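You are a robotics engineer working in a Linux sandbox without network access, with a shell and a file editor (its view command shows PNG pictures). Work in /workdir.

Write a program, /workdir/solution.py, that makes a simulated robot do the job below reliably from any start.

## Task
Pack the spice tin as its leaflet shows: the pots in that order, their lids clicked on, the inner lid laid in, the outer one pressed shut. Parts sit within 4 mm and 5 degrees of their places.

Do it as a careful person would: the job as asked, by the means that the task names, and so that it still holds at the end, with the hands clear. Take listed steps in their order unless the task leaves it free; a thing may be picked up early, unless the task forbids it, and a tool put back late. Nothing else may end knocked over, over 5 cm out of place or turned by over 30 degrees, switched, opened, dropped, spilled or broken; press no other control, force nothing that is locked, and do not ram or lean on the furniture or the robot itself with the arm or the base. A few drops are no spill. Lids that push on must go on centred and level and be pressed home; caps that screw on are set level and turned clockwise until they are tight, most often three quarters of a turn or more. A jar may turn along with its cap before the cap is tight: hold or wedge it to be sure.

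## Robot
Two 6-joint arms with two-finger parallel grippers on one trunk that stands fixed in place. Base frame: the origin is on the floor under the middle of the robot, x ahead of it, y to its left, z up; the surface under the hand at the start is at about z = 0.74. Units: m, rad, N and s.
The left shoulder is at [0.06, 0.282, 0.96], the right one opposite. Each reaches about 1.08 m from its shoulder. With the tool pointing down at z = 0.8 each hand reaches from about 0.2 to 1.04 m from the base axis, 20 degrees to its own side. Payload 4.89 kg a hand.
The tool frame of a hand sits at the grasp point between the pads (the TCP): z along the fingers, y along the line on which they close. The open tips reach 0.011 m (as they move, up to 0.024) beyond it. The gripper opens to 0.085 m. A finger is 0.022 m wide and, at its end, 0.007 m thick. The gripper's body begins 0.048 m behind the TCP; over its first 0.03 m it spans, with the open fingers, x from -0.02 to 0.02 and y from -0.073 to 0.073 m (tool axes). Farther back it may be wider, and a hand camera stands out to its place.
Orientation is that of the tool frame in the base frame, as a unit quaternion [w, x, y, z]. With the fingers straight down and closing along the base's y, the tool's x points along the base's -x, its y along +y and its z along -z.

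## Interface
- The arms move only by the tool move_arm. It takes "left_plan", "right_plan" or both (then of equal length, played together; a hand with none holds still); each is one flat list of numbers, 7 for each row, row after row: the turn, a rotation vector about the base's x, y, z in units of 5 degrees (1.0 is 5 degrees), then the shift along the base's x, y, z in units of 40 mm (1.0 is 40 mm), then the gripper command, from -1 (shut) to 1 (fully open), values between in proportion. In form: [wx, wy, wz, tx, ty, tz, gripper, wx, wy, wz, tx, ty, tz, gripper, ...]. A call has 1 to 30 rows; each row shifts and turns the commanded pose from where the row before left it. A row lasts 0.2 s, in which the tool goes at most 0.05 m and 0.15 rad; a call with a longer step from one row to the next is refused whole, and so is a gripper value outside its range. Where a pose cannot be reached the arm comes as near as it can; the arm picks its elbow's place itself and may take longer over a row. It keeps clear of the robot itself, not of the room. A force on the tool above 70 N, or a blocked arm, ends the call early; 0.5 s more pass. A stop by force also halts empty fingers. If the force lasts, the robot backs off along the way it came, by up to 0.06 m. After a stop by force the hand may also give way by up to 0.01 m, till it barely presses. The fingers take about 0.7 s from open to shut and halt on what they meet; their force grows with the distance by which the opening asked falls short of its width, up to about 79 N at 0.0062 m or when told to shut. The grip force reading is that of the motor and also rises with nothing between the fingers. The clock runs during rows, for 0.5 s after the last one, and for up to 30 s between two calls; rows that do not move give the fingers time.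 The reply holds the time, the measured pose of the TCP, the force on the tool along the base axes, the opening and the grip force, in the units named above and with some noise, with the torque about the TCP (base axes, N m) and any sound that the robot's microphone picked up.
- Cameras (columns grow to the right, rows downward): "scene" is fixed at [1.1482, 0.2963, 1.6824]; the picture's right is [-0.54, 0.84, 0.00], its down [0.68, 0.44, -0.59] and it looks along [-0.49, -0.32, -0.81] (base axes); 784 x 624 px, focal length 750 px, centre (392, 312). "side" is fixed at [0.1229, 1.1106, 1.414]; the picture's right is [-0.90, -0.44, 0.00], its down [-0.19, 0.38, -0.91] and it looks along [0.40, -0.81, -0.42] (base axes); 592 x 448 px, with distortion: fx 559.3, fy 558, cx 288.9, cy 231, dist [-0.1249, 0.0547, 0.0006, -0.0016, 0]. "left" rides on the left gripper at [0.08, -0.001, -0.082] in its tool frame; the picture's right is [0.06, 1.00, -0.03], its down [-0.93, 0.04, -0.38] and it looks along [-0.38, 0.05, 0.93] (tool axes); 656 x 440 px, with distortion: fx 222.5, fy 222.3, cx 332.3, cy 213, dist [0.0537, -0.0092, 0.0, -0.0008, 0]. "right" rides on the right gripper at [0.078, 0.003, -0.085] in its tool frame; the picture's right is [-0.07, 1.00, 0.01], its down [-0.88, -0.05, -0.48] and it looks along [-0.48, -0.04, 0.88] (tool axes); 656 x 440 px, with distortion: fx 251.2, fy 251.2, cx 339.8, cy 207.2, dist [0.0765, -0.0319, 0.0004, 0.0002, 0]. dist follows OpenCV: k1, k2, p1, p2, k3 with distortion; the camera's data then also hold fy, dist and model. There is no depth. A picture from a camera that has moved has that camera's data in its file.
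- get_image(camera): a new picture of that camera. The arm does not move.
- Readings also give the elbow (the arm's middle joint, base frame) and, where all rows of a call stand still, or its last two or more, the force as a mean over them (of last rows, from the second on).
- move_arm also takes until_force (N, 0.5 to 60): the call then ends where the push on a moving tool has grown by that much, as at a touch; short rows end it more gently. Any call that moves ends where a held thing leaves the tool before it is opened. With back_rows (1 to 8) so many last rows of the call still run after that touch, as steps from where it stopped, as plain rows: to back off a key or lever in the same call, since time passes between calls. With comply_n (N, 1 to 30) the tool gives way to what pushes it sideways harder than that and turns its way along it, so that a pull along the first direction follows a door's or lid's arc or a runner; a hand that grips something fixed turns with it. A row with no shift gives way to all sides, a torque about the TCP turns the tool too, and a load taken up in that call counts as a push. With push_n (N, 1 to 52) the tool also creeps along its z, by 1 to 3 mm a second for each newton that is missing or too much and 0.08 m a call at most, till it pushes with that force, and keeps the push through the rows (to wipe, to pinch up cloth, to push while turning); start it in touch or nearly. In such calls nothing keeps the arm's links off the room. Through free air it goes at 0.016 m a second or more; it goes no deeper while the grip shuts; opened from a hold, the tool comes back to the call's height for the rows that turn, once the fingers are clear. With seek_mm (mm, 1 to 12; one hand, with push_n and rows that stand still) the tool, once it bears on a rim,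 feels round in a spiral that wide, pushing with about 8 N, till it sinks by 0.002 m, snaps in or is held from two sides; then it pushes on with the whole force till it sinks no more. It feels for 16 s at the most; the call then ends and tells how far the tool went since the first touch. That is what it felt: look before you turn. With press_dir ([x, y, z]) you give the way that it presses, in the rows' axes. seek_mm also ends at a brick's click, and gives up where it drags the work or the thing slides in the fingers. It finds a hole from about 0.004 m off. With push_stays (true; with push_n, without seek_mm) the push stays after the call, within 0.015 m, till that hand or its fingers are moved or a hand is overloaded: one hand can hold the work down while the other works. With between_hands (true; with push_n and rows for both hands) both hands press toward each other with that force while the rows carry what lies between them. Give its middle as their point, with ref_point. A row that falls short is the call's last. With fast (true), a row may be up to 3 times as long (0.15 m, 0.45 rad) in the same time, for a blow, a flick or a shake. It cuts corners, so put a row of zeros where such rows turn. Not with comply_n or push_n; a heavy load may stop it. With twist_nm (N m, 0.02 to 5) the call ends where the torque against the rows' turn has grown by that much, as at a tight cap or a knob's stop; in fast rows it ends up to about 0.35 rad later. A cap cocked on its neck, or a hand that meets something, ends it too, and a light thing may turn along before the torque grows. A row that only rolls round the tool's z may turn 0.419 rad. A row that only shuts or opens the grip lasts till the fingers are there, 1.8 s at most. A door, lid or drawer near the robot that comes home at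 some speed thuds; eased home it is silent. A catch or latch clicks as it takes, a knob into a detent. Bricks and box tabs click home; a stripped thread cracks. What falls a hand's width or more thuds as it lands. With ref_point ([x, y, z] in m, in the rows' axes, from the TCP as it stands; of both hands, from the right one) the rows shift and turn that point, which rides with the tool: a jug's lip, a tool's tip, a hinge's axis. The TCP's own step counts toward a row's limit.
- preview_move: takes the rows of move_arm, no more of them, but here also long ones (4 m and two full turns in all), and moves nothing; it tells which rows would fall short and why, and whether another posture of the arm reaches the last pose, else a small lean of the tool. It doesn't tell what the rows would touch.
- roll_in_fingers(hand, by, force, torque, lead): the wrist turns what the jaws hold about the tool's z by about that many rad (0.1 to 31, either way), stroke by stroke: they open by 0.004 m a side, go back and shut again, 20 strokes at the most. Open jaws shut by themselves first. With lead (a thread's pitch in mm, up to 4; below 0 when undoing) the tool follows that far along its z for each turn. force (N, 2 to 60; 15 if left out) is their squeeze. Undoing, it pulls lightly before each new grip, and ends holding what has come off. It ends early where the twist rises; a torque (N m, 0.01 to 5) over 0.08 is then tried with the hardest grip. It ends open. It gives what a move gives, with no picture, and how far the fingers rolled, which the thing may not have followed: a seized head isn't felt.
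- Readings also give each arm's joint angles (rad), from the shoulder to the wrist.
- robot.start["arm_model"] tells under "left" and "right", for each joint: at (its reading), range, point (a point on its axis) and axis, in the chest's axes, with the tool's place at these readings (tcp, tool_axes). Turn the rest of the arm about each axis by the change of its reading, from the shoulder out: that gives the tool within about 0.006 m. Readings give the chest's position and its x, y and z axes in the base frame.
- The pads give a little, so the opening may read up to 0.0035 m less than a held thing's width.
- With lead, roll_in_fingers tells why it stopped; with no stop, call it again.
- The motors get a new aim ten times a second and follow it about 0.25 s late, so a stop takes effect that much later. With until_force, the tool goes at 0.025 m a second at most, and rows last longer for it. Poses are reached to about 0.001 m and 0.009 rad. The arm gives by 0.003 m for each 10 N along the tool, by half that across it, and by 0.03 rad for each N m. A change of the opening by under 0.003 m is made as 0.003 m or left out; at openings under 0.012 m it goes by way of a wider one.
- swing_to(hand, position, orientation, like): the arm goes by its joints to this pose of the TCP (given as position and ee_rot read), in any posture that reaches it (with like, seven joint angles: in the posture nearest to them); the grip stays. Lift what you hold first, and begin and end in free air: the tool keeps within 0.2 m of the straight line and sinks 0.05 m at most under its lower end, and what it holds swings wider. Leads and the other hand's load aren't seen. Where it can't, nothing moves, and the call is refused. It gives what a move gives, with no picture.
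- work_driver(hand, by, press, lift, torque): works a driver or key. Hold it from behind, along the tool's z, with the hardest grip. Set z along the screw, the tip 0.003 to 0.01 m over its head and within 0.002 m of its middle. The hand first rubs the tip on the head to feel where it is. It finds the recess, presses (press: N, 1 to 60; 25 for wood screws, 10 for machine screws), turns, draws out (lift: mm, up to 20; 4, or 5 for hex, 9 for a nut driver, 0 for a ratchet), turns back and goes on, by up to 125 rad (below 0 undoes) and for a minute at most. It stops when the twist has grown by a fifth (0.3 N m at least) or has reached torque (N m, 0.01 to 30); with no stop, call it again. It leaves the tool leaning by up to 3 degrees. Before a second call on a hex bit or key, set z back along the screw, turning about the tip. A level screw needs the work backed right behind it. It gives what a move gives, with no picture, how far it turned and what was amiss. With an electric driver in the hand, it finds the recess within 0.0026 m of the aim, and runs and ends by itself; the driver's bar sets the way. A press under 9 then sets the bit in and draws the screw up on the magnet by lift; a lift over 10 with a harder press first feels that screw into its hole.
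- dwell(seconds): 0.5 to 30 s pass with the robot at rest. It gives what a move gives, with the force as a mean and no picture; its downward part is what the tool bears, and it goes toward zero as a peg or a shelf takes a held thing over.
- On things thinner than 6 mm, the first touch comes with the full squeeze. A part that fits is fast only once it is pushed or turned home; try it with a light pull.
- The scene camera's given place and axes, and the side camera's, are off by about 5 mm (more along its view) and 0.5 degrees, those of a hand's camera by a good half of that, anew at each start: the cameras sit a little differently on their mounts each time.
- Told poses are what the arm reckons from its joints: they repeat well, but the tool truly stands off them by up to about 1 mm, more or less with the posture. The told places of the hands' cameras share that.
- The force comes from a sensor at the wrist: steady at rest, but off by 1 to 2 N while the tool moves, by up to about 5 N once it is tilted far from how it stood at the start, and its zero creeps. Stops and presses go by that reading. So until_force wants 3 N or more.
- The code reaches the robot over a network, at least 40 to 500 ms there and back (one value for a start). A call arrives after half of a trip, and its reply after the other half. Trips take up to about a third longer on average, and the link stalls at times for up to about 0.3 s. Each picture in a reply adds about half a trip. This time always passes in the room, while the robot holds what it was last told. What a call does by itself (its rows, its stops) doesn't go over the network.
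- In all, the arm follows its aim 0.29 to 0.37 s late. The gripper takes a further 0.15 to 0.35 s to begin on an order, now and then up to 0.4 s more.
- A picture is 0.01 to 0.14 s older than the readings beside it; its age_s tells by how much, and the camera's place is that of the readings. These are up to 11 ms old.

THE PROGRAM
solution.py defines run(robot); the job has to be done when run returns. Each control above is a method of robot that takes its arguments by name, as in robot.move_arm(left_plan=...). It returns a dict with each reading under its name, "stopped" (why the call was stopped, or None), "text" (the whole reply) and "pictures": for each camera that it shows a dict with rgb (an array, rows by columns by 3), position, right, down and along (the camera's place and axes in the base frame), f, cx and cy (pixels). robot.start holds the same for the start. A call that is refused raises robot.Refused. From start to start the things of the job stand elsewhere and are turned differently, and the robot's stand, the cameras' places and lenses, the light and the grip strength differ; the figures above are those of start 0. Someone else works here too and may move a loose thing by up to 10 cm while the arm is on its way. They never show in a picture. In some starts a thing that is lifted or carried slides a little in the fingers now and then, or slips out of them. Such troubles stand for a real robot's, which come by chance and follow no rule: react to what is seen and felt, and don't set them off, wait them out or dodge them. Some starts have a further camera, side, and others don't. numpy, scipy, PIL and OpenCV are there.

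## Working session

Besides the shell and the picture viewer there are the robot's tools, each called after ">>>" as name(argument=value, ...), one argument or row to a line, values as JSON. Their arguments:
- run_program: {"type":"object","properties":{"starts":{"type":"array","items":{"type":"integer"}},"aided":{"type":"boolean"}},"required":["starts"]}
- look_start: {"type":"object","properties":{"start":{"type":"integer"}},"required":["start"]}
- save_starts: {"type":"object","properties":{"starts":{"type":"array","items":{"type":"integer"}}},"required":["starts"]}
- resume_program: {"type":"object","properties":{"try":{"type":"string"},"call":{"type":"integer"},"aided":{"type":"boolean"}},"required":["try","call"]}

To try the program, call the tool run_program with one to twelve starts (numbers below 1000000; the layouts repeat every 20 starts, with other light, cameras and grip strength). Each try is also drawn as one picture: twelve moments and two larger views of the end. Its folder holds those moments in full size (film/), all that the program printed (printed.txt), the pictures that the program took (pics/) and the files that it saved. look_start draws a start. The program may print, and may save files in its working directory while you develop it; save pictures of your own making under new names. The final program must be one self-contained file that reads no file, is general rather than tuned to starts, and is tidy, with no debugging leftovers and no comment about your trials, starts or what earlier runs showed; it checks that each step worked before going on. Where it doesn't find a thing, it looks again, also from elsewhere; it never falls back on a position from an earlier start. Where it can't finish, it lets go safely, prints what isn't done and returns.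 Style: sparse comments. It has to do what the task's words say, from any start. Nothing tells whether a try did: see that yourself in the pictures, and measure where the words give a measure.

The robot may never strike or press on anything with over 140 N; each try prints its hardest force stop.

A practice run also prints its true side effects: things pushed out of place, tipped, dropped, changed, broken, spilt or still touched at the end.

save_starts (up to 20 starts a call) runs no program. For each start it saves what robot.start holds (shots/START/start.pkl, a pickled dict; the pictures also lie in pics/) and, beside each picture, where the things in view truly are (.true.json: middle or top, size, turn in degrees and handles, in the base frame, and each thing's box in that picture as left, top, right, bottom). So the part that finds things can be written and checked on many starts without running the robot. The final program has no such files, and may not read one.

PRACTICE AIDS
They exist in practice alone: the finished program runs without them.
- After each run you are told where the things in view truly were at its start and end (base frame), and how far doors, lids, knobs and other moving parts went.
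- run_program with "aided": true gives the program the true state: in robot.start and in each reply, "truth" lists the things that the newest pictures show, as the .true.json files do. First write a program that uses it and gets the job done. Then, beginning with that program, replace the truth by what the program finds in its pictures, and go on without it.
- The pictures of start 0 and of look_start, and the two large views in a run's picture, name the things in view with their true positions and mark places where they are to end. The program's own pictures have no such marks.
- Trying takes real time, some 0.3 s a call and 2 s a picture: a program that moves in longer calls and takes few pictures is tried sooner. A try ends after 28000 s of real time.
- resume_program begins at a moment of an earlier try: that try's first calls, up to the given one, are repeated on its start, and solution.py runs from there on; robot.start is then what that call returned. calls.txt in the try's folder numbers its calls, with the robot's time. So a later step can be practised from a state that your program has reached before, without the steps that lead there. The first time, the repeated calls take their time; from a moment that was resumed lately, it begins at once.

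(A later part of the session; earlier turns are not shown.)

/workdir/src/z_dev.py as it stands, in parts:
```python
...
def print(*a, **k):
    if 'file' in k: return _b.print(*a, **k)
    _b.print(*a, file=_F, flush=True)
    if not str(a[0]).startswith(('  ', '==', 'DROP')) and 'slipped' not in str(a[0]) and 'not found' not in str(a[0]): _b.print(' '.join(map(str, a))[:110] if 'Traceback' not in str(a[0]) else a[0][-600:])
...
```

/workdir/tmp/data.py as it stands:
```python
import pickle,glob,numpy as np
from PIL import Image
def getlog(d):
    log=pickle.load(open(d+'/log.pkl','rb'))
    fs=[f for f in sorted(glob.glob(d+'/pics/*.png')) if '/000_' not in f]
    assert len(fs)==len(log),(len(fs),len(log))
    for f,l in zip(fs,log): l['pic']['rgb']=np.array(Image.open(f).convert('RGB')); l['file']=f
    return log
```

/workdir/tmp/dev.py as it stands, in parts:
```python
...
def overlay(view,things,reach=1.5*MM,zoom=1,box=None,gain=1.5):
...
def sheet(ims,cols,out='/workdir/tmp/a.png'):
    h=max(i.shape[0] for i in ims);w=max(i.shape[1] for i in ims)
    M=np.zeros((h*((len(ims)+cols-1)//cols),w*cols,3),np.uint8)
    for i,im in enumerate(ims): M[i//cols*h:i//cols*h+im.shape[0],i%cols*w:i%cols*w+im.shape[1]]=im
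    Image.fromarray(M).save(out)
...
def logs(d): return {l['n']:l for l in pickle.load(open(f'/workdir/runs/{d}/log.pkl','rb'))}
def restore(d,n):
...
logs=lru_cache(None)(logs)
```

```bash
cd /workdir && cat src/a_geometry.py src/b_fit.py src/c_find.py
```

```text
"""Packs the spice tin as its leaflet shows, guided by the two hand cameras and by touch."""
from collections import namedtuple
from functools import lru_cache, partial
from itertools import chain, product

import cv2
import numpy as np
from scipy import ndimage
from scipy.optimize import linear_sum_assignment, minimize
from scipy.spatial import ConvexHull
from scipy.spatial.transform import Rotation

MM = 0.001
UP = np.array([0.0, 0.0, 1.0])
DOWN = np.diag([-1.0, 1.0, -1.0])


class Trouble(Exception):
    """A step has not worked out."""


def turn(vector):
    return Rotation.from_rotvec(vector).as_matrix()


def heading(angle):
    angle = np.asarray(angle, float)
    return np.stack([np.cos(angle), np.sin(angle), np.zeros_like(angle)], -1)


def apart(a, b):
    return float(np.hypot(a[0] - b[0], a[1] - b[1]))


def at_height(point, z):
    return np.array([point[0], point[1], z])


def wrap(angle):
    return (angle + np.pi) % (2 * np.pi) - np.pi


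# ---------------------------------------------------------------- the kit

# The kit's proportions in mm, heights from a part's foot. Its scale is measured at each start.
# A circle shows as a bright "line", or as the outline of a "dark" or "light" cylinder from low to high.
Circle = namedtuple("Circle", "shows radius high low width contrast", defaults=(0.0, 1.3, 0.12))
Shape = namedtuple("Shape", "radius body height grip_width circles")
SHAPES = {
    "tin": Shape(86.0, 67.7, 67.7, 0.0, [Circle("light", 86.0, 67.1, 67.1), Circle("line", 85.0, 67.1),
                                         Circle("line", 82.1, 53.0, width=3.6)]),
    "pot": Shape(26.0, 33.4, 33.4, 52.0, [Circle("line", 25.2, 33.0)]),
    "pot lid": Shape(25.2, 8.3, 19.5, 13.2, [Circle("dark", 6.4, 19.6, 8.3),
                                             Circle("light", 25.0, 7.7, 6.4, contrast=0.06)]),
    "pot lid knob": Shape(25.2, 8.3, 19.5, 13.2, [Circle("dark", 6.4, 19.6, 8.3, contrast=0.2)]),
    "upturned pot": Shape(26.0, 33.4, 33.4, 52.0, [Circle("light", 23.8, 33.4, 33.4, contrast=0.2)]),
    "capped pot": Shape(26.0, 36.3, 47.5, 13.2, [Circle("line", 25.2, 33.0), Circle("dark", 6.4, 47.6, 36.3)]),
    "inner lid": Shape(82.2, 3.0, 15.4, 19.5, [Circle("line", 80.0, 3.1, width=4.4), Circle("light", 9.6, 15.6, 3.2)]),
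    "outer lid": Shape(87.0, 14.8, 31.0, 23.0, [Circle("line", 80.2, 15.0, width=13.0),
                                                Circle("dark", 11.1, 30.8, 14.8)]),
}
BIG_LIDS = ("inner lid", "outer lid")
TIN_FLOOR, TIN_BORE, TIN_LEDGE, TIN_MOUTH = 4.0, 80.0, 53.0, 83.5


class Thing:
    """A part of the kit: the middle of its foot and the way its axis points."""

    def __init__(self, kind, foot, unit, axis=UP, spice=None):
        self.kind, self.shape, self.unit, self.spice = kind, SHAPES[kind], unit, spice
        self.foot, self.axis = np.array(foot, float), np.array(axis, float)
        self.score = 1.0

    def __str__(self):
        return f"{self.spice} pot" if self.spice else self.kind.replace(" knob", "")

    def copy(self, foot=None, axis=None):
        return Thing(self.kind, self.foot if foot is None else foot, self.unit,
                     self.axis if axis is None else axis, self.spice)

    @property
    def radius(self):
        return self.shape.radius * self.unit

    @property
    def width(self):
        return self.shape.grip_width * self.unit

    @property
    def middle(self):
        return self.level(self.shape.body / 2)

    @property
    def top(self):
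        return self.level(self.shape.height)

    @property
    def tilt(self):
        return np.degrees(np.arccos(np.clip(self.axis[2], -1, 1)))

    @property
    def slant(self):
        """How far the edge of the foot rises over its middle."""
        return self.radius * np.hypot(*self.axis[:2])

    @property
    def span(self):
        """The heights of its lowest and its highest point."""
        ends = self.foot[2], self.level(self.shape.body)[2]
        return min(ends) - self.slant, max(max(ends) + self.slant, self.top[2])

    @property
    def frame(self):
        hinge = np.cross(UP, self.axis)
        return turn(hinge / max(np.linalg.norm(hinge), 1e-9) * np.radians(self.tilt))

    def level(self, height):
        return self.foot + self.axis * height * self.unit

    def distance(self, points):
        """How far points keep from the space under this thing's upper faces."""
        out = np.hypot(*(points[:, :2] - self.middle[:2]).T)
        high = points[:, 2] - self.foot[2] - self.slant
        shape, unit = self.shape, self.unit
        if self.kind == "tin":
            rings = [(TIN_MOUTH, shape.radius, shape.height), (TIN_BORE, shape.radius, TIN_LEDGE)]
        else:
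            rings = [(-1e3, shape.radius, shape.body), (-1e3, shape.grip_width / 2, shape.height)]
        return np.min([np.max([inner * unit - out, out - outer * unit, high - top * unit], 0)
                       for inner, outer, top in rings], 0)


# ---------------------------------------------------------------- the gripper

def tip_reach(gap):
    """How far the fingertips stand beyond the TCP; they swing on links of 57.5 mm."""
    return np.sqrt(0.0575 ** 2 - (gap / 2 - 0.0057) ** 2) - 0.033


def gripper_solids(gap):
    """Corners of the convex pieces of the gripper, in the tool's frame."""
    y, z = gap / 2 / MM, tip_reach(gap) / MM
    pieces = [[(11, y, z), (11, y + 7.5, z), (11, y + 7.5, z - 38), (11, y, z - 38)],
              [(8, y, z - 3), (8, y + 9, z - 3), (9, y + 21, z - 38), (9, y, z - 38)],
              [(19, y + 1, z - 39), (19, y + 14, z - 39), (14, y + 32, z - 48), (14, 62 + y / 4, -62 - y / 2),
               (19, 38, -95), (19, 7, -80)],
              [(20, 0, -48), (20, 20, -48), (34, 32, -72), (38, 32, -130), (38, 0, -130), (38, 0, -72)]]
    return [np.vstack([np.array(piece) * [face, side, 1] for face in (1, -1)]) * MM
            for piece in pieces for side in (1, -1)]


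@lru_cache(maxsize=None)
def gripper_points(gap, camera):
    """Points spread over the gripper and its camera, in the tool's frame."""
    box = np.array(camera) + 0.022 * np.array([(x, y, z) for x in (-1, 1) for y in (-1.2, 1.2) for z in (-1, 0.8)])
    points = []
    for corners in gripper_solids(gap) + [box]:
        a, b = np.triu_indices(len(corners), 1)
        points += [corners] + [corners[a] + share * (corners[b] - corners[a]) for share in (0.25, 0.5, 0.75)]
    return np.vstack(points)


# ---------------------------------------------------------------- pictures

def camera_pose(picture):
    left, _, right = np.linalg.svd(np.array([picture["right"], picture["down"], picture["along"]], float).T)
    return np.array(picture["position"], float), left @ right


class Mount:
    """Where a hand's camera is said to sit on the tool, and the correction found for that."""

    def __init__(self, picture, tcp, tool):
        place, axes = camera_pose(picture)
        self.place, self.axes = tool.T @ (place - tcp), tool.T @ axes
        self.error, self.calibrated = np.zeros(6), False


class View:
    """A hand camera's picture, with the parts that the hand itself hides masked off."""

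    def __init__(self, picture, mount, gap):
        self.mount, self.told = mount, camera_pose(picture)
        self.tool = self.told[1] @ mount.axes.T
        self.tcp = self.told[0] - self.tool @ mount.place
        self.focal = np.array([picture["f"], picture.get("fy", picture["f"])], float)
        self.centre = np.array([picture["cx"], picture["cy"]], float) - 0.5
        self.lens = np.array(picture.get("dist", np.zeros(5)), float)
        self.rgb = cv2.GaussianBlur(np.asarray(picture["rgb"], np.float32), (0, 0), 0.6)
        self.correct()
        self.clear = np.zeros(self.rgb.shape[:2], np.uint8)
        self.clear[3:-3, 3:-3] = 1
        for corners in gripper_solids(gap):
            self.hide(corners @ self.tool.T + self.tcp, 5 if mount.calibrated else 11)

    def correct(self):
        self.place = self.told[0] + self.told[1] @ self.mount.error[:3]
        self.axes = self.told[1] @ turn(self.mount.error[3:])

    def hide(self, points, margin):
        outline = cv2.convexHull(self.project(points).round().astype(np.int32))
        cv2.fillConvexPoly(self.clear, outline, 0)
        cv2.polylines(self.clear, [outline], True, 0, 2 * margin)

    def hide_thing(self, thing):
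        """Masks off what cannot be seen through: a whole pot, or a big lid's rim."""
        out = heading(np.linspace(0, 2 * np.pi, 37)) @ thing.frame.T
        rim = thing.shape.circles[0]
        inner = (rim.radius - rim.width / 2) * thing.unit if rim.radius > 50 else 0.0
        for i in range(36):
            self.hide(np.vstack([thing.level(height) + out[i:i + 2] * radius for height in (0, thing.shape.body)
                                 for radius in (inner, thing.radius)]), 2)

    def project(self, points):
        local = (points - self.place) @ self.axes
        x, y = np.moveaxis(local[..., :2] / np.maximum(local[..., 2:], 1e-3), -1, 0)
        k1, k2, p1, p2, k3 = self.lens
        r = x * x + y * y
        inside, r = r < 3.5, np.minimum(r, 3.5)
        gain = 1 + r * (k1 + r * (k2 + r * k3))
        return np.stack([x * gain + inside * (2 * p1 * x * y + p2 * (r + 2 * x * x)),
                         y * gain + inside * (2 * p2 * x * y + p1 * (r + 2 * y * y))], -1) * self.focal + self.centre

    def pixels(self, where):
        """The colours at these pixels, and whether they are in plain view."""
        flat = where.reshape(-1, where.shape[-2], 2).astype(np.float32)
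        colours = cv2.remap(self.rgb, flat, None, cv2.INTER_LINEAR, borderMode=cv2.BORDER_REPLICATE)
        seen = cv2.remap(self.clear, flat, None, cv2.INTER_NEAREST) > 0
        return colours.reshape(where.shape[:-1] + (3,)), seen.reshape(where.shape[:-1])

    def sample(self, points):
        return self.pixels(self.project(points))




# ---------------------------------------------------------------- measuring

Trace = namedtuple("Trace", "points normals found strength share")


def brightness(colours):
    return np.log(0.25 * colours[..., 0] + 0.15 * colours[..., 1] + 0.6 * colours[..., 2] + 25)


def darkness(colours):
    """High on the black knobs, low on the green mat and on all that is bright."""
    return -np.log(colours.max(-1) + 25) - np.log((colours[..., 1] + 25) / (colours[..., 0] + colours[..., 2] + 50))


def trace(view, thing, circle, reach):
    """Seeks a circle in a picture, across its expected outline by up to reach (m)."""
    radius, unit = circle.radius * thing.unit, thing.unit
    out = heading(np.linspace(0, 2 * np.pi, int(np.clip(3 * circle.radius, 36, 150)), endpoint=False)) @ thing.frame.T
    near = (out @ (view.place - thing.foot) > radius) & (circle.shows != "line")
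    points = thing.foot + out * radius + np.where(near, circle.low, circle.high)[:, None] * unit * thing.axis
    pixels = view.project(points)
    normals = (view.project(points + np.cross(thing.axis, out) * MM) - pixels)[:, ::-1] * [1, -1]
    normals /= np.linalg.norm(normals, axis=1, keepdims=True) + 1e-9
    per_mm = np.sum((view.project(points + out * MM) - pixels) * normals, 1)
    normals, per_mm = normals * np.sign(per_mm)[:, None], np.clip(np.abs(per_mm), 0.2, 4.0)[:, None]
    span = np.maximum(per_mm * reach / MM, 1.6)
    steps = np.linspace(-1, 1, 2 * int(2.5 * np.median(span)) + 3)

    def across(shift):
        return view.pixels(pixels[:, None] + normals[:, None] * (span * steps + shift)[..., None])

    half = circle.width * unit / MM * per_mm / 2 if circle.shows == "line" else 0.0
    (inside, seen_in), (outside, seen_out) = across(-half - 1.0), across(half + 1.0)
    seen = (seen_in & seen_out).all(1)
    if circle.shows == "line":
        edge = np.maximum(half - 1.0, 0.0)
        response = (brightness(across(-edge)[0]) + brightness(across(edge)[0])
                    - brightness(inside) - brightness(outside)) / 2
    elif circle.shows == "light":
        response = brightness(inside) - brightness(outside)
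    else:
        response = darkness(inside) - darkness(outside)
    response = ndimage.gaussian_filter1d(np.tanh(response / 0.4) * 0.4 * seen[:, None], 1.0, axis=0, mode="wrap")
    best, rows = np.argmax(response[:, 1:-1] * (1 - 0.3 * steps[1:-1] ** 2), 1) + 1, np.arange(len(out))
    before, peak, after = response[rows, best - 1], response[rows, best], response[rows, best + 1]
    offset = steps[best] + (steps[1] - steps[0]) * np.clip((after - before) / (2 * (2 * peak - before - after) + 1e-9), -1, 1)
    strength = np.where(peak >= np.maximum(before, after), np.clip(peak / circle.contrast, 0, 1), 0.0)
    found = pixels + normals * span * offset[:, None]
    return Trace(points[seen], normals[seen], found[seen], strength[seen], seen.mean())


def fit(things, views, reaches=(4 * MM, 2 * MM, 1 * MM), rise=0.0, lean=0.0, scale=0.0, mounts=()):
    """Moves things till their circles match the views.

    rise (m), lean (rad) and scale (share) tell how far those are in doubt; the mounts given are corrected too.
    """
    doubt = np.array([0.02, 0.02, rise, lean, lean] * len(things) + [scale]
                     + [0.003, 0.003, 0.003, 0.006, 0.006, 0.006] * len(mounts))
    shared, moved = 5 * len(things), np.zeros(len(doubt))
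    for reach in reaches:
        rows, misses, strengths = [], [], []
        for i, thing in enumerate(things):
            for view, circle in [(view, circle) for view in views for circle in thing.shape.circles]:
                points, normals, found, strength, _ = trace(view, thing, circle, reach)
                if len(points) < 8:
                    continue
                pixels = view.project(points)
                slope = np.stack([np.sum((view.project(points + step) - pixels) * normals, 1)
                                  for step in np.eye(3) * 1e-5], 1) / 1e-5
                row = np.zeros((len(points), len(doubt)))
                row[:, 5 * i:5 * i + 5] = np.hstack([slope, np.cross(points - thing.top, slope)[:, :2]])
                row[:, shared] = np.sum(slope * (points - thing.foot), 1)
                if view.mount in mounts:
                    j = shared + 1 + 6 * mounts.index(view.mount)
                    row[:, j:j + 6] = -np.hstack([slope @ view.axes, np.cross(points - view.place, slope) @ view.axes])
                rows.append(row * doubt)
                misses.append(np.sum((found - pixels) * normals, 1))
                strengths.append(strength)
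        if not rows:
            return
        rows, misses, strengths = np.vstack(rows), np.concatenate(misses), np.concatenate(strengths)
        step = np.zeros(len(doubt))
        for width in np.geomspace(reach / MM, 0.4, 5):
            weights = strengths ** 2 / (1 + ((misses - rows @ step) / width) ** 2)
            step = np.linalg.solve(rows.T * weights @ rows + np.eye(len(doubt)), rows.T * weights @ misses - moved)
        moved += step
        step = step * doubt
        for thing, change in zip(things, step[:shared].reshape(-1, 5)):
            top = thing.top + change[:3]
            thing.axis = turn([*change[3:], 0]) @ thing.axis
            thing.foot = thing.foot + top - thing.top
            thing.unit *= 1 + step[shared]
        for mount, change in zip(mounts, step[shared + 1:].reshape(-1, 6)):
            mount.error = mount.error + change
        for view in views:
            view.correct()


# ---------------------------------------------------------------- finding

def support(view, thing):
    """How well a picture bears a thing out, from 0 to 1, and what share of it is in view."""
    scores, shares = [], []
    for circle in thing.shape.circles:
        points, normals, found, strength, share = trace(view, thing, circle, 2 * MM)
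        miss = np.sum((found - view.project(points)) * normals, 1)
        scores.append(np.sum(strength * np.exp(-(miss / 0.9) ** 2)) / max(len(points), 8))
        shares.append(share)
    return float(np.prod(scores) ** (1 / len(scores))), min(shares)


def follow(view, thing, reaches):
    """Measures a thing of known height anew; returns its foot, its support and the share of it in view."""
    seen, rim = thing.copy(), thing.shape.circles[0].high
    fit([seen], [view], np.array(reaches) * MM, rise=1.5 * MM)
    ray = seen.level(rim) - view.place
    foot = at_height(view.place + ray * (thing.level(rim) - view.place)[2] / ray[2], thing.foot[2])
    return (foot, *support(view, seen))


def ring_response(colours, seen, circle, per_cell):
    """How much each cell of a plan view looks like the middle of this circle."""
    cells = np.arange(-int((circle.radius + circle.width) / per_cell) - 4, 1)
    x, y = np.meshgrid(*[np.concatenate([cells, -cells[-2::-1]])] * 2, indexing="ij")
    out = np.hypot(x, y) + 1e-6
    image = ndimage.gaussian_filter(darkness(colours) if circle.shows == "dark" else brightness(colours), 1.0)
    along_x, along_y = np.gradient(image)

    def ring(radius):
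        weights = np.exp(-0.5 * ((out - radius / per_cell) / (0.8 + radius / 80)) ** 2)
        return weights / weights.sum()

    if circle.shows == "line" and circle.width < 4:
        (xx, xy), yy = np.gradient(along_x), np.gradient(along_y, axis=1)
        parts, least = [xx, xy * 2 ** 0.5, yy], circle.contrast / 16
        kernels = ring(circle.radius) * np.array([x * x, x * y * 2 ** 0.5, y * y]) / out ** 2
    else:
        edges = ring(circle.radius)
        if circle.shows == "line":
            edges = (ring(circle.radius + circle.width / 2) - ring(circle.radius - circle.width / 2)) / 2
        parts, least, kernels = [along_x, along_y], circle.contrast / 8, edges * np.array([x, y]) / out
    weight = seen / (np.linalg.norm(parts, axis=0) + least)
    return -sum(cv2.filter2D((part * weight).astype(np.float32), -1, kernel, borderType=cv2.BORDER_CONSTANT)
                for part, kernel in zip(parts, kernels))


def spot(view, like, reach, count, rise=0.004, askew=False):
    """The likeliest things of one kind in a picture, within reach of where like stands, as (score, thing)."""
    cell = (1.0 if like.shape.radius < 50 else 1.5) * like.unit
    cells = np.arange(-reach - like.radius, reach + like.radius, cell)
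    grid = np.stack([*np.meshgrid(cells, cells, indexing="ij"), np.zeros((len(cells),) * 2)], -1)
    response = 0.0
    for circle in like.shape.circles:
        height = circle.high if circle.shows == "line" else (circle.high + circle.low) / 2
        response += ring_response(*view.sample(grid + like.foot + UP * height * like.unit), circle, cell / like.unit)
    response[np.linalg.norm(grid, axis=-1) > reach] = 0
    peaks = np.argwhere((response == ndimage.maximum_filter(response, 15)) & (response > 0.08))
    found = []
    for peak in sorted(map(tuple, peaks), key=lambda peak: -response[peak])[:count]:
        thing = like.copy(like.foot + grid[peak], UP)
        fit([thing], [view], (3 * MM, 2 * MM, MM), rise=rise, lean=0.05 * (like.kind == "pot"))
        score, tilted = rating(view, thing), []
        if rise and like.kind == "pot" and 0.2 < score < 0.8:
            tilted = [refit_tilted(view, thing, UP, (7, 6, 5, 3, 2, 1))]
        elif askew and like.kind in BIG_LIDS and score < 0.55:
            axes = [UP] + [turn(0.45 * way) @ UP for way in heading(np.arange(8) * np.pi / 4)]
            tilted = [refit_tilted(view, thing, axis, (14, 10, 8, 6, 4, 3, 2, 1)) for axis in axes]
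        options = [(rating(view, other) - 0.1, other) for other in tilted
                   if other.tilt < 40 and abs(other.foot[2] - like.foot[2]) < 0.025]
        found.append(max([(score, thing)] + options, key=lambda pair: pair[0]))
    return found


def refit_tilted(view, thing, axis, reaches):
    tilted = thing.copy(thing.top - axis * thing.shape.height * thing.unit, axis)
    fit([tilted], [view], np.array(reaches) * MM, rise=1.4 * reaches[0] * MM, lean=0.2)
    return tilted


def rating(view, thing):
    """The support, less for what is partly hidden and more for salt, against which a rim hardly shows."""
    score, share = support(view, thing)
    if thing.kind == "pot":
        lightness, redness, yellowness = spice_tone(view, thing)
        around = view.sample(thing.top + 1.4 * thing.radius * heading(np.linspace(0, 6, 24)))[0]
        score += 0.2 * (np.hypot(redness, yellowness) < 0.22 and lightness > np.percentile(tone(around)[:, 0], 70) + 0.12)
    return score * min(1.0, share / 0.7)


SPICES = {"orange": (135, 74, 38), "red": (100, 32, 33), "brown": (67, 57, 42), "green": (73, 95, 49),
          "black": (31, 30, 33), "yellow": (135, 111, 25), "white": (141, 157, 164)}


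def tone(colours):
    """Lightness, redness and yellowness."""
    red, green, blue = np.moveaxis(np.log(np.asarray(colours, float) + 30), -1, 0)
    return np.stack([0.3 * (red + green), 1.2 * (red - green), 0.6 * (green - blue)], -1)


def spice_tone(view, pot):
    colours, seen = view.sample(pot.level(27.4) + disc(0, 0, 14 * pot.unit) @ pot.frame[:, :2].T)
    return tone(np.median(colours[seen] if seen.any() else colours, 0))


def disc(x, y, radius):
    turns = np.arange(40)
    return np.array([x, y]) + radius * np.sqrt(turns / 39)[:, None] * heading(2.4 * turns)[:, :2]
```

```bash
cd /workdir && cat src/d_leaflet.py src/e_hand.py
```

```text
# ---------------------------------------------------------------- the leaflet

# Places on the sheet in sheet widths, from the middle of its lower edge: across, up, radius.
DRAWINGS = [(u, v, 0.071) for u in (-0.359, -0.121, 0.119) for v in (0.308, 0.517)] + [
    (0.359, 0.517, 0.08), (-0.240, 0.119, 0.089), (0.239, 0.110, 0.081)]
RING = np.radians(30 + 60 * np.arange(6))
FROM_ABOVE = [(0.239 + 0.049 * np.cos(angle), 0.110 + 0.049 * np.sin(angle), 0.014) for angle in RING] + [
    (0.239, 0.110, 0.019)]
STEP_ICONS = [(u, 0.626, 0.007) for u in (-0.155, -0.091, -0.026, 0.084, 0.149, 0.215, 0.454)]
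SHEET_HEIGHT = 0.72


class Leaflet:
    """The sheet on its stand; pose is x, y, z of its lower edge's middle, turn, slope and width."""

    def __init__(self, pose):
        self.pose = np.asarray(pose, float)
        facing, slope = self.pose[..., 3], self.pose[..., 4:5]
        self.across = heading(facing - np.pi / 2)
        self.upward = heading(facing) * np.cos(slope) + UP * np.sin(slope)

    def at(self, places):
        u, v = np.asarray(places, float).T[..., None]
        return self.pose[..., None, :3] + self.pose[..., None, 5:] * (
            u * self.across[..., None, :] + v * self.upward[..., None, :])

    def distance(self, points):
        offset, width = points - self.pose[:3], self.pose[5]
        return np.max([offset @ np.cross(self.across, self.upward), np.abs(offset @ self.across) - width / 2,
                       offset[:, 2] - SHEET_HEIGHT * width * self.upward[2]], 0)

    def likeness(self, views):
        """Correlation of the pictures with white paper, darker drawings and a darker surround."""
        out, run = heading(np.arange(12) * np.pi / 6)[:, :2], np.linspace(0.03, 0.97, 16)
        border = np.array([(share - 0.5, 0) for share in run] + [(u, 0.5 * share) for u in (-0.5, 0.5) for share in run])
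        inward = np.repeat([(0, 1), (1, 0), (-1, 0)], len(run), 0)
        dark = np.vstack([(u, v) + share * r * out for u, v, r in DRAWINGS for share in (0.6, 0.9)]
                         + [border - gap * inward for gap in (0.008, 0.03)])
        white = np.vstack([(u, v) + share * r * out for u, v, r in DRAWINGS for share in (1.1, 1.3)]
                          + [border + gap * inward for gap in (0.008, 0.035)])
        expected, total = np.repeat([0.0, 1.0], [len(dark), len(white)]), 0.0
        for view in views:
            colours, seen = view.sample(self.at(np.vstack([dark, white])))
            count = seen.sum(-1, keepdims=True) + 1e-6
            a, b = [seen * (x - np.sum(x * seen, -1, keepdims=True) / count) for x in (colours.min(-1), expected)]
            total += np.sum(a * b, -1) / np.sqrt(np.sum(a * a, -1) * np.sum(b * b, -1) + 1) * seen.mean(-1) ** 0.25
        return total / len(views)


def find_leaflet(views, tin):
    grid = np.meshgrid(tin.foot[0] + np.arange(0.08, 0.34, 0.015), tin.foot[1] + np.arange(-0.36, 0.3, 0.015),
                       tin.foot[2], np.radians(np.arange(-30, 31, 7.5)), np.radians(60), 0.41)
    poses, steps = np.stack(grid, -1).reshape(-1, 6), np.array([0.01, 0.01, 0.003, 0.06, 0.02, 0.02])
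    scores = np.concatenate([Leaflet(part).likeness(views) for part in np.array_split(poses, 20)])
    found = []
    for pose in poses[np.argsort(-scores)[:5]]:
        best = minimize(lambda x: 0.001 * x[2:] @ x[2:] - Leaflet(pose + x * steps).likeness(views), np.zeros(6),
                        method="Nelder-Mead", options=dict(initial_simplex=np.eye(7, 6), xatol=0.03, maxfev=400))
        found.append((-best.fun, Leaflet(pose + best.x * steps)))
    return max(found, key=lambda pair: pair[0])


def read_order(view, leaflet, patches):
    """The spices that these seven patches show, or None where they are not all in plain view."""
    samples = [view.sample(leaflet.at(disc(*patch))) for patch in patches]
    if not all(seen.all() for _, seen in samples):
        return None
    printed, real = tone([np.median(colours, 0) for colours, _ in samples]), tone(list(SPICES.values()))
    printed, real = [(tones - tones.mean(0)) / (tones.std(0) + 1e-6) for tones in (printed, real)]
    costs = np.sum((printed[:, None] - real) ** 2, -1)
    rows, columns = linear_sum_assignment(costs)
    return [list(SPICES)[column] for column in columns] if costs[rows, columns].max() < 2.0 else None


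# ---------------------------------------------------------------- the arms

Posture = namedtuple("Posture", "bearing forearm stretch roll")
WIDE_OPEN = 0.085


def attitude(yaw, lean=0.0):
    """Fingers down, turned about the vertical and tipped about the line on which they close."""
    return turn([0, 0, yaw]) @ turn([0, -lean, 0]) @ DOWN


def reading_pose(reading, side):
    return np.array(reading[f"{side}_position"]), Rotation.from_quat(np.roll(reading[f"{side}_ee_rot"], -1)).as_matrix()


class Hand:
    """One arm. Rows count from the commanded pose, so that is kept track of as aim and aim_tool."""

    def __init__(self, robot, side):
        self.robot, self.side, self.reading = robot, side, robot.start
        self.outward = 1 if side == "left" else -1
        self.shoulder = np.add(robot.start["arm_model"][side]["point"][0], robot.start["chest position"])
        self.opening = self.closed_on = self.gap
        self.held = self.lost = None
        self.reset_aim()
        self.mount = Mount(robot.start["pictures"][side], self.aim, self.aim_tool)
        self.lane = self.outward * min(0.24, self.outward * self.aim[1])
        bearing = self.posture(self.aim, self.aim_tool).bearing
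        self.berth = self.shoulder + turn([0, 0, bearing]) @ [0.33, -self.outward * 0.134, 0.14]

    @property
    def tcp(self):
        return np.array(self.reading[f"{self.side}_position"])

    @property
    def gap(self):
        return self.reading[f"{self.side}_finger_gap"]

    @property
    def force(self):
        return np.array(self.reading[f"{self.side}_contact_force"])

    @property
    def heard_snap(self):
        return any(word in str(self.reading.get("heard")) for word in ("snap", "click"))

    def reset_aim(self):
        self.aim, self.aim_tool = reading_pose(self.reading, self.side)
        self.checks = 0.5

    def check_aim(self):
        """Averages a reading taken in free air into the commanded pose."""
        tcp, tool = reading_pose(self.reading, self.side)
        self.checks = 1 if np.linalg.norm(tcp - self.aim) > 3 * MM else min(self.checks + 1, 5)
        self.aim = self.aim + (tcp - self.aim) / self.checks
        self.aim_tool = turn(Rotation.from_matrix(tool @ self.aim_tool.T).as_rotvec() / self.checks) @ self.aim_tool

    def posture(self, tcp, tool):
        wrist = tcp - 0.242 * tool[:, 2] - self.shoulder
        bearing = np.arctan2(wrist[1], wrist[0]) + self.outward * np.arcsin(min(1.0, 0.134 / np.hypot(*wrist[:2])))
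        sideways = heading(bearing + np.pi / 2)
        link = np.cross(tool[:, 2], sideways)
        forearm = wrist - 0.1 * link / np.linalg.norm(link) + self.outward * 0.134 * sideways
        return Posture(bearing, forearm + self.shoulder, np.linalg.norm(forearm),
                       np.arctan2(link @ tool[:, 1], -link @ tool[:, 0]))

    def load(self, pose=None):
        """The held thing in the base frame."""
        tcp, tool = pose or reading_pose(self.reading, self.side)
        return self.held.copy(tcp + tool @ self.held.foot, tool @ self.held.axis)

    def hold(self, thing, pose=None):
        tcp, tool = pose or reading_pose(self.reading, self.side)
        self.held = thing.copy(tool.T @ (thing.foot - tcp), tool.T @ thing.axis)

    def rows_to(self, tcp, tool, step):
        """Rows along a straight line, turning the way that stays within the last joint's range."""
        yaws, tips = [], []
        for pose in ((self.aim, self.aim_tool), (tcp, tool)):
            posture = self.posture(*pose)
            yaws.append(posture.bearing - posture.roll)
            tips.append(Rotation.from_matrix(pose[1] @ attitude(yaws[-1]).T).as_rotvec())
        shift, yaw, tip = tcp - self.aim, yaws[1] - yaws[0], tips[1] - tips[0]
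        count = int(np.ceil(max(np.linalg.norm(shift) / step, np.linalg.norm(tip + UP * yaw) / 0.13) - 1e-3))
        rows = []
        for share in np.arange(1, count + 1) / max(count, 1):
            turned = turn(tips[0] + share * tip) @ attitude(yaws[0] + share * yaw)
            spin = Rotation.from_matrix(turned @ self.aim_tool.T).as_rotvec(degrees=True)
            rows.append([*spin / 5, *shift / count / 0.04])
            self.aim, self.aim_tool = self.aim + shift / count, turned
        return rows

    def play(self, rows, rest=0, **options):
        """Runs rows; tells whether they were stopped."""
        rows = [[*row, 2 * self.opening / WIDE_OPEN - 1] for row in rows + [[0.0] * 6] * max(rest, not rows)]
        for first in range(0, len(rows), 30):
            plan = np.clip(rows[first:first + 30], -9, [9] * 6 + [1]).ravel().tolist()
            try:
                self.reading = self.robot.move_arm(**{f"{self.side}_plan": plan}, **options)
            except self.robot.Refused as refusal:
                self.reset_aim()
                raise Trouble(f"a move was refused: {refusal}")
            stopped = self.reading["stopped"] or ""
            if self.held and (self.gap < self.closed_on - 0.006 or "left the tool" in stopped):
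                self.reset_aim()
                self.held, self.lost = None, self.load()
                raise Trouble(f"the {self.lost} slipped out of the fingers")
            if stopped:
                self.reset_aim()
                return True
        return False

    def go(self, *poses, step=0.04):
        """Moves through free air."""
        stopped = self.play([row for tcp, tool in poses for row in self.rows_to(tcp, tool, step)], rest=1)
        if stopped:
            raise Trouble(f"the {self.side} hand {self.reading['stopped']}")
        self.check_aim()
        if np.linalg.norm(self.tcp - poses[-1][0]) > 0.01:
            raise Trouble(f"the {self.side} hand fell short of its place")

    def feel(self, tcp, force=4.0, step=2 * MM):
        """Moves slowly; tells whether something was touched."""
        return self.play(self.rows_to(tcp, self.aim_tool, step), until_force=force)

    def approach(self, *places):
        """Moves in among things, which may have been moved meanwhile; tells whether the way was free."""
        if self.play([row for tcp in places for row in self.rows_to(tcp, self.aim_tool, 5 * MM)], until_force=6.0):
            return False
        self.go((places[-1], self.aim_tool))
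        return True

    def set_jaws(self, opening):
        self.opening = opening
        self.play([], rest=4)
        self.closed_on = self.gap

    def look(self):
        return View(self.robot.get_image(camera=self.side)["pictures"][self.side], self.mount, self.gap)
```

```bash
cd /workdir && ls runs | tail -12 && for s in 0 8; do echo "--- $s"; tail -42 runs/018_start$s/dev.txt | cut -c1-190; done; cat tmp/dev.py; cat tmp/sub.py
```

```text
017_start3
017_start5
017_start7
017_start8
018_start0
018_start1
018_start2
018_start3
018_start5
018_start6
018_start7
018_start8
--- 0
  tin 288 True moved [-0.3 -0.1] sup 0.74 0.62 err[ 0.2 -0.1 -0.3] pots 2.0/85 1.0/89 0.3/89 1.7/80
== packing pot 5 call 288 t 623.9
  measure 293 black pot left lean 0 yaw -15 [561.7 143.6 749.7] err[-0.3 -0.4  0.4] tilt 0/0
  took gap-w 0.2 F 79.1 dz 0.8
DROP 303 black pot at [630.7  68.7]
  after drop [('black mustard pot', [0.631, 0.08, 0.766], 0), ('white salt pot', [0.723, 0.195, 0.766], 0)]
packing pot 5: the black pot slipped out of the fingers
  SEARCH black pot 303 305 white pot [723.4 194.5 747.7] err[ 0.4 -0.1 -1.6] tilt 1/0
  measure 309 black pot left lean 0 yaw -15 [630.2  79.3 750.1] err[-0.8 -0.7  0.8] tilt 0/0
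packing pot 5: the fingers missed the black pot
  measure 322 black pot left lean 0 yaw -15 None None
  measure 326 black pot left lean 0 yaw -15 [611.9 167.2 750. ] err[-0.1 -0.8  0.7] tilt 0/0
  took gap-w -1.7 F 79.0 dz 1.1
  load 335 sup 0.53 change [-0.6  0.2 -0.1] [ 0.5 -0.2] before err[-0.3 -0.9 -0.2] tilt 0/0 after err[-0.8 -1.1 -0.1] tilt 0/0
  tin 335 True moved [-0.5 -0.9] sup 0.54 0.65 err[-0.3 -1.1 -0.3] pots 1.9/90 1.1/87 0.0/77 1.2/84
  lower 340 over 4.8 off [ 0.5 -0.3]
  tin 344 True moved [ 0.2 -0.3] sup 0.55 0.80 err[-0.  -1.4 -0.3] pots 1.8/95 1.2/91 0.0/75 1.4/90 1.3/98
== packing pot 6 call 344 t 720.4
  measure 348 green pot left lean 0 yaw -30 [545.3 -46.9 749.6] err[-0.7 -0.9  0.3] tilt 0/0
  took gap-w -0.9 F 78.5 dz 0.7
  load 357 sup 0.57 change [-0.6 -0.1  0. ] [ 0.6 -0.3] before err[-0.9 -0.7  0.7] tilt 1/0 after err[-1.2 -1.   0.7] tilt 1/0
  tin 357 True moved [-0.1  0.1] sup 0.41 0.63 err[-0.2 -1.3 -0.3] pots 1.9/91 1.3/93 0.0/68 1.3/86 1.2/97
  lower 362 over 6.6 off [ 0.2 -0.1]
  tin 366 True moved [0. 0.] sup 0.48 0.79 err[-0.1 -1.2 -0.3] pots 2.2/89 1.1/91 0.1/83 1.3/80 1.4/98 1.6/85
== packing pot 7 call 366 t 760.5
  measure 370 white pot left lean 0 yaw -30 [722.6 193.9 749.5] err[-0.4 -1.1  0.2] tilt 0/0
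  took gap-w -1.7 F 78.6 dz 0.6
  load 379 sup 0.43 change [-0.  -0.8 -2. ] [1.3 0.2] before err[-0.1 -0.8  0.1] tilt 0/0 after err[-0.6 -1.3  2.1] tilt 1/0
  tin 379 True moved [-0.   0.4] sup 0.40 0.63 err[-0.2 -0.8 -0.3] pots 2.3/93 1.3/91 0.3/97 1.3/89 1.4/98 1.7/97
  !! 384 None stopped in row 17 (left hand): the held thing left the tool; the commanded pose is now the measured one
packing pot 7: the white pot slipped out of the fingers
  SEARCH white pot 384 386 white pot [739.5  42.1 768. ] err[-2.5 -4.  14.7] tilt 0/0
  measure 392 white pot left lean 0 yaw -15 None None
  measure 396 white pot left lean 0 yaw -15 [741.3  44.5 753.3] err[-0.7 -1.5 -0. ] tilt 0/0
packing pot 7: the fingers met something over the white pot
packing pot 7: there is no way to bring the white pot to its place
packing pot 7: there is no way to bring the white pot to its place
packing pot 7: there is no way to bring the white pot to its place
packing pot 7: there is no way to bring the white pot to its place
== clearing the hands call 400 t 813.6
Not done: packing pot 7; clicking the lid onto pot 1; clicking the lid onto pot 2; clicking the lid onto pot 3; clicking the lid onto pot 4; clicking the lid onto pot 5; clicking the lid ont
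cpu 177 calls 403 time 850.1
--- 8
  FALLEN 469 1 err[-7.4 -0.1  4.8] tilt 12/7
  SEARCH brown pot 467 469 brown pot [865.  -34.8 786.7] err[-7.4 -0.1  4.8] tilt 12/7
  measure 475 brown pot right lean 15 yaw 45 None None
  FALLEN 477 1 err[-4.1  0.7  1.1] tilt 12/7
  SEARCH brown pot 475 477 brown pot [868.4 -33.7 783. ] err[-4.1  0.7  1.1] tilt 12/7
  measure 483 brown pot right lean 15 yaw 45 None None
  FALLEN 485 1 err[-9.  -0.8  9.2] tilt 9/7
  SEARCH brown pot 483 485 brown pot [864.9 -36.5 791. ] err[-9.  -0.8  9.2] tilt 9/7
  measure 491 brown pot right lean 10 yaw 30 None None
packing pot 6: the brown pot could not be taken
  SEARCH brown pot 491 493 brown pot [856.7 -38.1 781.8] err[-18.9  -3.5   0.3] tilt 2/7
  measure 499 brown pot right lean 0 yaw 75 None None
  FALLEN 501 1 err[-4.4  0.8  0.1] tilt 13/7
  SEARCH brown pot 499 501 brown pot [867.8 -34.1 782.1] err[-4.4  0.8  0.1] tilt 13/7
  measure 507 brown pot right lean 20 yaw 60 None None
  FALLEN 509 1 err[-6.6 -0.4  4. ] tilt 12/7
  SEARCH brown pot 507 509 brown pot [865.9 -34.7 785.9] err[-6.6 -0.4  4. ] tilt 12/7
  measure 515 brown pot right lean 15 yaw 45 None None
  FALLEN 517 1 err[-3.1  1.  -0.4] tilt 11/7
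  SEARCH brown pot 515 517 brown pot [869.5 -33.6 781.5] err[-3.1  1.  -0.4] tilt 11/7
  measure 523 brown pot right lean 15 yaw 45 None None
  FALLEN 525 1 err[-5.   0.4  1. ] tilt 13/7
  SEARCH brown pot 523 525 brown pot [867.3 -34.2 783. ] err[-5.   0.4  1. ] tilt 13/7
  measure 531 brown pot right lean 15 yaw 30 None None
  FALLEN 533 1 err[-7.1  0.2  5. ] tilt 12/7
  SEARCH brown pot 531 533 brown pot [865.4 -34.4 786.9] err[-7.1  0.2  5. ] tilt 12/7
  measure 539 brown pot right lean 15 yaw 45 None None
  SEARCH brown pot 539 541 brown pot [855.3 -32.8 800.8] err[-18.2   0.8  19.1] tilt 8/7
  measure 547 brown pot right lean 10 yaw 45 None None
  FALLEN 549 1 err[-7.1  0.   4.5] tilt 12/7
  SEARCH brown pot 547 549 brown pot [865.4 -34.5 786.5] err[-7.1  0.   4.5] tilt 12/7
  measure 555 brown pot right lean 15 yaw 45 None None
  FALLEN 557 1 err[-7.   0.1  4.7] tilt 12/7
  SEARCH brown pot 555 557 brown pot [865.4 -34.4 786.6] err[-7.   0.1  4.7] tilt 12/7
  measure 563 brown pot right lean 15 yaw 45 None None
  FALLEN 565 1 err[-8.  -0.2  5.2] tilt 12/7
  SEARCH brown pot 563 565 brown pot [864.5 -35.  787.1] err[-8.  -0.2  5.2] tilt 12/7
  measure 571 brown pot right lean 15 yaw 45 None None
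packing pot 6: the brown pot could not be taken
== clearing the hands call 571 t 952.9
Not done: packing pot 6; packing pot 7; clicking the lid onto pot 1; clicking the lid onto pot 2; clicking the lid onto pot 3; clicking the lid onto pot 4; clicking the lid onto pot 5; click
cpu 248 calls 573 time 957.9
import sys,glob,pickle,json,time
sys.path.insert(0,'/workdir/tmp')
from data import getlog
from PIL import Image
_src=''.join(open(f).read() for f in sorted(glob.glob('/workdir/src/[a-y]_*.py')))
open('/workdir/tmp/_all.py','w').write(_src)
exec(compile(_src,'/workdir/tmp/_all.py','exec'))
np.set_printoptions(precision=2,suppress=True,linewidth=200)
def kind_of(n):
    return 'tin' if 'spice tin' in n else 'inner lid' if 'inner' in n else 'pot lid' if 'pot lid' in n else 'pot' if n.endswith(' pot') else 'outer lid' if 'lid' in n else None
def true_things(T,unit):
    out=[]
    for t in T:
        k=kind_of(t['name'])
        if k:
            th=Thing(k,[*t['centre'][:2],t['foot_top_z'][0]],unit,spice=t['name'].split()[0] if k=='pot' else None); th.true=th.foot.copy(); th.ttilt=t['tilt']; out.append(th)
    return out
def load_run(d):
    log=getlog(d); mounts={}
    for l in log:
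        h=l['hand']; r=l['read']; q=r[h+'_ee_rot']
        if h not in mounts: mounts[h]=Mount(l['pic'],np.array(r[h+'_position']),Rotation.from_quat([*q[1:],q[0]]).as_matrix())
        l['view']=View(l['pic'],mounts[h],r[h+'_finger_gap'])
    unit=[t['size'][0] for l in log for t in l['truth'] if 'spice tin' in t['name']][0]/172
    return log,mounts,unit
def overlay(view,things,reach=1.5*MM,zoom=1,box=None,gain=1.5):
    x0,y0,x1,y1=box or (0,0,view.rgb.shape[1],view.rgb.shape[0])
    M=np.array([[zoom,0,-x0*zoom],[0,zoom,-y0*zoom]],float)
    im=cv2.warpAffine(np.clip(view.rgb*gain*(0.6+0.4*view.clear[...,None])+(1-view.clear[...,None])*[30,0,0],0,255).astype(np.uint8),M,(int((x1-x0)*zoom),int((y1-y0)*zoom)),flags=cv2.INTER_CUBIC)
    for t in things:
        for c in t.shape.circles:
            tr=trace(view,t,c,reach)
            if not len(tr.points): continue
            for p,f,s in zip(view.project(tr.points),tr.found,tr.strength):
                cv2.circle(im,tuple(((p-[x0,y0])*zoom).round().astype(int)),0 if zoom<3 else 1,(255,255,0),-1)
                if zoom>=3 and s>0.3: cv2.circle(im,tuple(((f-[x0,y0])*zoom).round().astype(int)),1,(255,0,0) if s>0.7 else (255,0,255),-1)
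    return im
def crop(view,t,size=320,**k):
    p=view.project(np.vstack([t.level(h)+heading(np.linspace(0,6.3,30))*t.radius*1.15 for h in (0,t.shape.height)]))
    c=(p.max(0)+p.min(0))/2; r=min((p.max(0)-p.min(0)).max()/2,330)
    return cv2.resize(overlay(view,[t],zoom=size/(2*r),box=(c[0]-r,c[1]-r,c[0]+r,c[1]+r),**k),(size,size),interpolation=cv2.INTER_NEAREST)
def sheet(ims,cols,out='/workdir/tmp/a.png'):
    h=max(i.shape[0] for i in ims);w=max(i.shape[1] for i in ims)
    M=np.zeros((h*((len(ims)+cols-1)//cols),w*cols,3),np.uint8)
    for i,im in enumerate(ims): M[i//cols*h:i//cols*h+im.shape[0],i%cols*w:i%cols*w+im.shape[1]]=im
    Image.fromarray(M).save(out)
def load_pic(f):
    d=json.load(open(f[:-4]+'.json')); d['rgb']=np.array(Image.open(f).convert('RGB')); return d
def start_mounts(s):
    d=pickle.load(open(f'/workdir/shots/{s}/start.pkl','rb'))
    return d,{h:Mount(d['pictures'][h],np.array(d[h+'_position']),Rotation.from_quat(np.roll(d[h+'_ee_rot'],-1)).as_matrix()) for h in('left','right')}
def polar(v,t,h,r0,r1,sc=8,gain=1.3):
    a=np.linspace(0,2*np.pi,900); az=np.arctan2(*(v.place-t.foot)[1::-1])
    r=np.arange(r0,r1,1/sc)
    P=t.level(h)+heading(a+az-np.pi/2)[None]*r[:,None,None]*t.unit
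    c,seen=v.sample(P); im=np.clip(c*gain*(0.5+0.5*seen[...,None]),0,255).astype(np.uint8).copy()
    for x in range(int(r0)+1,int(r1)):
        if x%2==0:
            y=int((x-r0)*sc); im[y,::150]=[255,0,0]; im[y,1::150]=[255,0,0];im[y,2::150]=[255,0,0]; cv2.putText(im,str(x),(5,y+4),0,0.35,(255,255,0))
    im[-2:]=0
    return im
class Fake:
    class Refused(Exception): pass
    def __init__(s,n): s.start=pickle.load(open(f'/workdir/shots/{n%20}/start.pkl','rb'))
def logs(d): return {l['n']:l for l in pickle.load(open(f'/workdir/runs/{d}/log.pkl','rb'))}
def restore(d,n):
    l=logs(d)[n]; st=l['state']; P=Packer(Fake(int(d.split('start')[1])))
    mk=lambda t: None if t is None else Thing(*t)
    P.mat,P.unit,P.tin,P.mat_outline,P.tones,P.order=st['mat'],st['unit'],mk(st['tin']),st['outline'],st['tones'],st['order']
    P.leaflet=None if st['leaflet'] is None else Leaflet(st['leaflet'])
    for k in('loose','packed','fitted'): setattr(P,k,[mk(t) for t in st[k]])
    for h in P.hands:
        x=st['hands'][h.side]; h.mount.place,h.mount.axes,h.mount.error,h.mount.calibrated,h.held,P.edges[h],h.berth,h.lane=x['place'],x['axes'],x['error'],x['cal'],mk(x['held']),x['edge'],x['berth'],x['lane']
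    h=[h for h in P.hands if h.side==l['hand']][0]
    return P,h,View(load_pic(picfile(d,n)),h.mount,l['gap']),l['truth']

def picfile(d,n):
    fs=sorted([f for f in glob.glob(f'/workdir/runs/{d}/pics/*.png') if '/000_' not in f and 'scene' not in f],key=lambda f:int(f.split('/')[-1].split('_')[0]))
    ks=list(logs(d)); assert len(ks)==len(fs),(len(ks),len(fs))
    return fs[ks.index(n)]
logs=lru_cache(None)(logs)
def sub(f,a,b):
    f='/workdir/src/'+f; s=open(f).read(); assert s.count(a)==1,(f,a,s.count(a)); open(f,'w').write(s.replace(a,b))
def between(f,a,z,b):
    f='/workdir/src/'+f; s=open(f).read(); assert s.count(a)==1,(f,a,s.count(a)); i=s.index(a); j=s.index(z,i+len(a)) if z else len(s); open(f,'w').write(s[:i]+b+s[j:])
```

```bash
cd /workdir && sed -n '/^37[5-9] /,$p' runs/018_start0/moves.txt | cut -c1-220; cat > tmp/t8.py <<'E'
exec(open('/workdir/tmp/dev.py').read())
d='018_start0'
ims=[]
for n in list(logs(d))[-7:]:
    P,h,v,T=restore(d,n)
    print(n,P.tin.foot*1e3,[(x['name'],x['centre'],x['tilt']) for x in T if 'white' in x['name'] or 'spice tin' in x['name']])
    ims.append(overlay(v,P.packed+[P.tin]))
sheet(ims[:4],2)
E
python tmp/t8.py
```

```text
375 775.2 l 2 d [-0.  0.  0.]  p [722.4 194.3 798.5] F [0.5, -1.0, 0.9] M [0.12, 0.04, 0.01] gap 0.0662 0.0  
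376 777.4 l 4 d [0. 0. 0.]  p [722.3 194.2 798.7] F [0.8, -1.1, 1.6] M [0.13, 0.07, 0.01] gap 0.0503 78.1  
377 778.8 l 3 d [ 0.  -0.1 14.9]  p [722.2 194.  813.2] F [0.4, -0.8, -0.7] M [0.1, 0.05, -0.02] gap 0.0503 78.6  
378 781.5 l 9 d [  86.7 -182.8   72. ]  p [809.4  10.9 885.5] F [0.7, 0.0, 0.0] M [-0.02, 0.1, -0.01] gap 0.0503 78.5  
380 783.4 l 3 d [-70.7  21.7  -2. ]  p [738.   32.6 883.9] F [0.6, -1.0, -0.3] M [0.11, 0.09, -0.01] gap 0.0503 78.7  
381 786.2 l 10 d [  0.1   0.  -45.2] uf p [738.4  32.6 837.5] F [0.6, -0.3, -0.3] M [0.02, 0.06, 0.0] gap 0.0503 78.6  
382 787.2 l 1 d [0. 0. 0.]  p [738.4  32.7 837.6] F [0.5, -0.1, -0.2] M [-0.01, 0.06, -0.01] gap 0.0503 79.0  
383 788.4 l 2 d [0.  0.  0.1]  p [738.4  32.7 837.6] F [0.8, 0.0, -0.3] M [-0.03, 0.1, 0.0] gap 0.0503 78.7  
384 792.5 l 22 d [  0.    0.  -43.9] uf p [738.   31.7 810.3] F [0.8, 0.2, 0.7] M [-0.04, 0.1, -0.01] gap 0.0363 0.1  stopped in row 17 (left hand): the held thing left the tool; the commanded pose is now the measured on
385 794.7 l 7 d [ 70.2  -5.9 171.6]  p [808.   25.3 982.2] F [1.0, -0.2, 0.8] M [0.01, 0.14, 0.0] gap 0.0363 0.0  
387 797.6 l 4 d [ -10.6    1.1 -105.2]  p [798.   26.9 876.5] F [1.4, -0.8, 0.3] M [0.08, 0.21, 0.0] gap 0.0662 0.1  
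389 799.4 l 3 d [-58.2  15.4 -14.8]  p [739.6  42.8 862.3] F [0.6, -0.7, 1.1] M [0.09, 0.09, -0.01] gap 0.0662 0.0  
391 801.7 l 5 d [ 71.7  -5.3 119.9]  p [812.   37.2 982.2] F [0.1, -1.5, 0.5] M [0.2, 0.02, -0.01] gap 0.0662 0.0  
393 804.2 l 4 d [ -13.4  -10.  -105.1]  p [797.8  27.3 876.9] F [0.0, -0.4, 0.3] M [0.03, 0.0, -0.02] gap 0.0662 0.0  
395 806.0 l 3 d [-57.9  15.5 -15. ]  p [739.8  42.8 862.5] F [1.2, -0.6, 0.4] M [0.08, 0.18, 0.0] gap 0.0662 0.0  
397 807.7 l 2 d [ 1.4  1.9 -0.1]  p [740.8  45.  862.2] F [0.9, -1.1, -0.2] M [0.13, 0.13, -0.01] gap 0.0662 0.1  
398 810.5 l 10 d [  0.1  -0.1 -48. ] uf p [741.5  44.  814.3] F [0.8, -0.2, 0.0] M [0.0, 0.12, -0.01] gap 0.0662 0.0  
399 811.5 l 1 d [0. 0. 0.]  p [741.4  44.  814.4] F [0.8, -0.2, 0.3] M [0.0, 0.12, 0.0] gap 0.0662 0.0  
400 813.6 l 4 d [ -0.    0.1 -12.1] uf p [741.   44.2 804. ] F [0.2, -1.0, 1.2] M [0.09, 0.04, 0.01] gap 0.067 0.2  stopped in row 4 (left hand): the force on the tool changed by as much as was asked; the commanded pose 
401 847.6 l 16 d [-351.4  241.1  295.9]  p [ 389.7  284.6 1099.4] F [0.3, -0.7, -0.2] M [0.07, 0.06, 0.0] gap 0.0662 0.1  
402 848.9 r 2 d [0.1 0.4 0.1]  p [ 387.2 -280.5 1099.8] F [0.5, -1.0, -0.3] M [0.12, 0.04, 0.0] gap 0.0344 0.1  
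403 850.1 l 2 d [-0.   0.4  0.3]  p [ 390.5  285.8 1099.5] F [1.1, -1.4, -0.1] M [0.18, 0.17, 0.0] gap 0.0662 0.0  
379 [736.86  32.77 748.88] [('round steel spice tin', [0.737, 0.034, 0.783], 0), ('white salt pot', [0.81, 0.012, 0.853], 0)]
386 [736.81  33.2  748.88] [('round steel spice tin', [0.742, 0.042, 0.783], 0), ('white salt pot', [0.742, 0.046, 0.77], 0)]
388 [736.81  33.2  748.88] [('round steel spice tin', [0.742, 0.042, 0.783], 0), ('white salt pot', [0.742, 0.046, 0.77], 0)]
390 [736.81  33.2  748.88] [('round steel spice tin', [0.742, 0.042, 0.783], 0), ('white salt pot', [0.742, 0.046, 0.77], 0)]
392 [736.81  33.2  748.88] [('round steel spice tin', [0.742, 0.042, 0.783], 0), ('white salt pot', [0.742, 0.046, 0.77], 0)]
394 [736.81  33.2  748.88] [('round steel spice tin', [0.742, 0.042, 0.783], 0), ('white salt pot', [0.742, 0.046, 0.77], 0)]
396 [736.81  33.2  748.88] [('round steel spice tin', [0.742, 0.042, 0.783], 0), ('white salt pot', [0.742, 0.046, 0.77], 0)]
```

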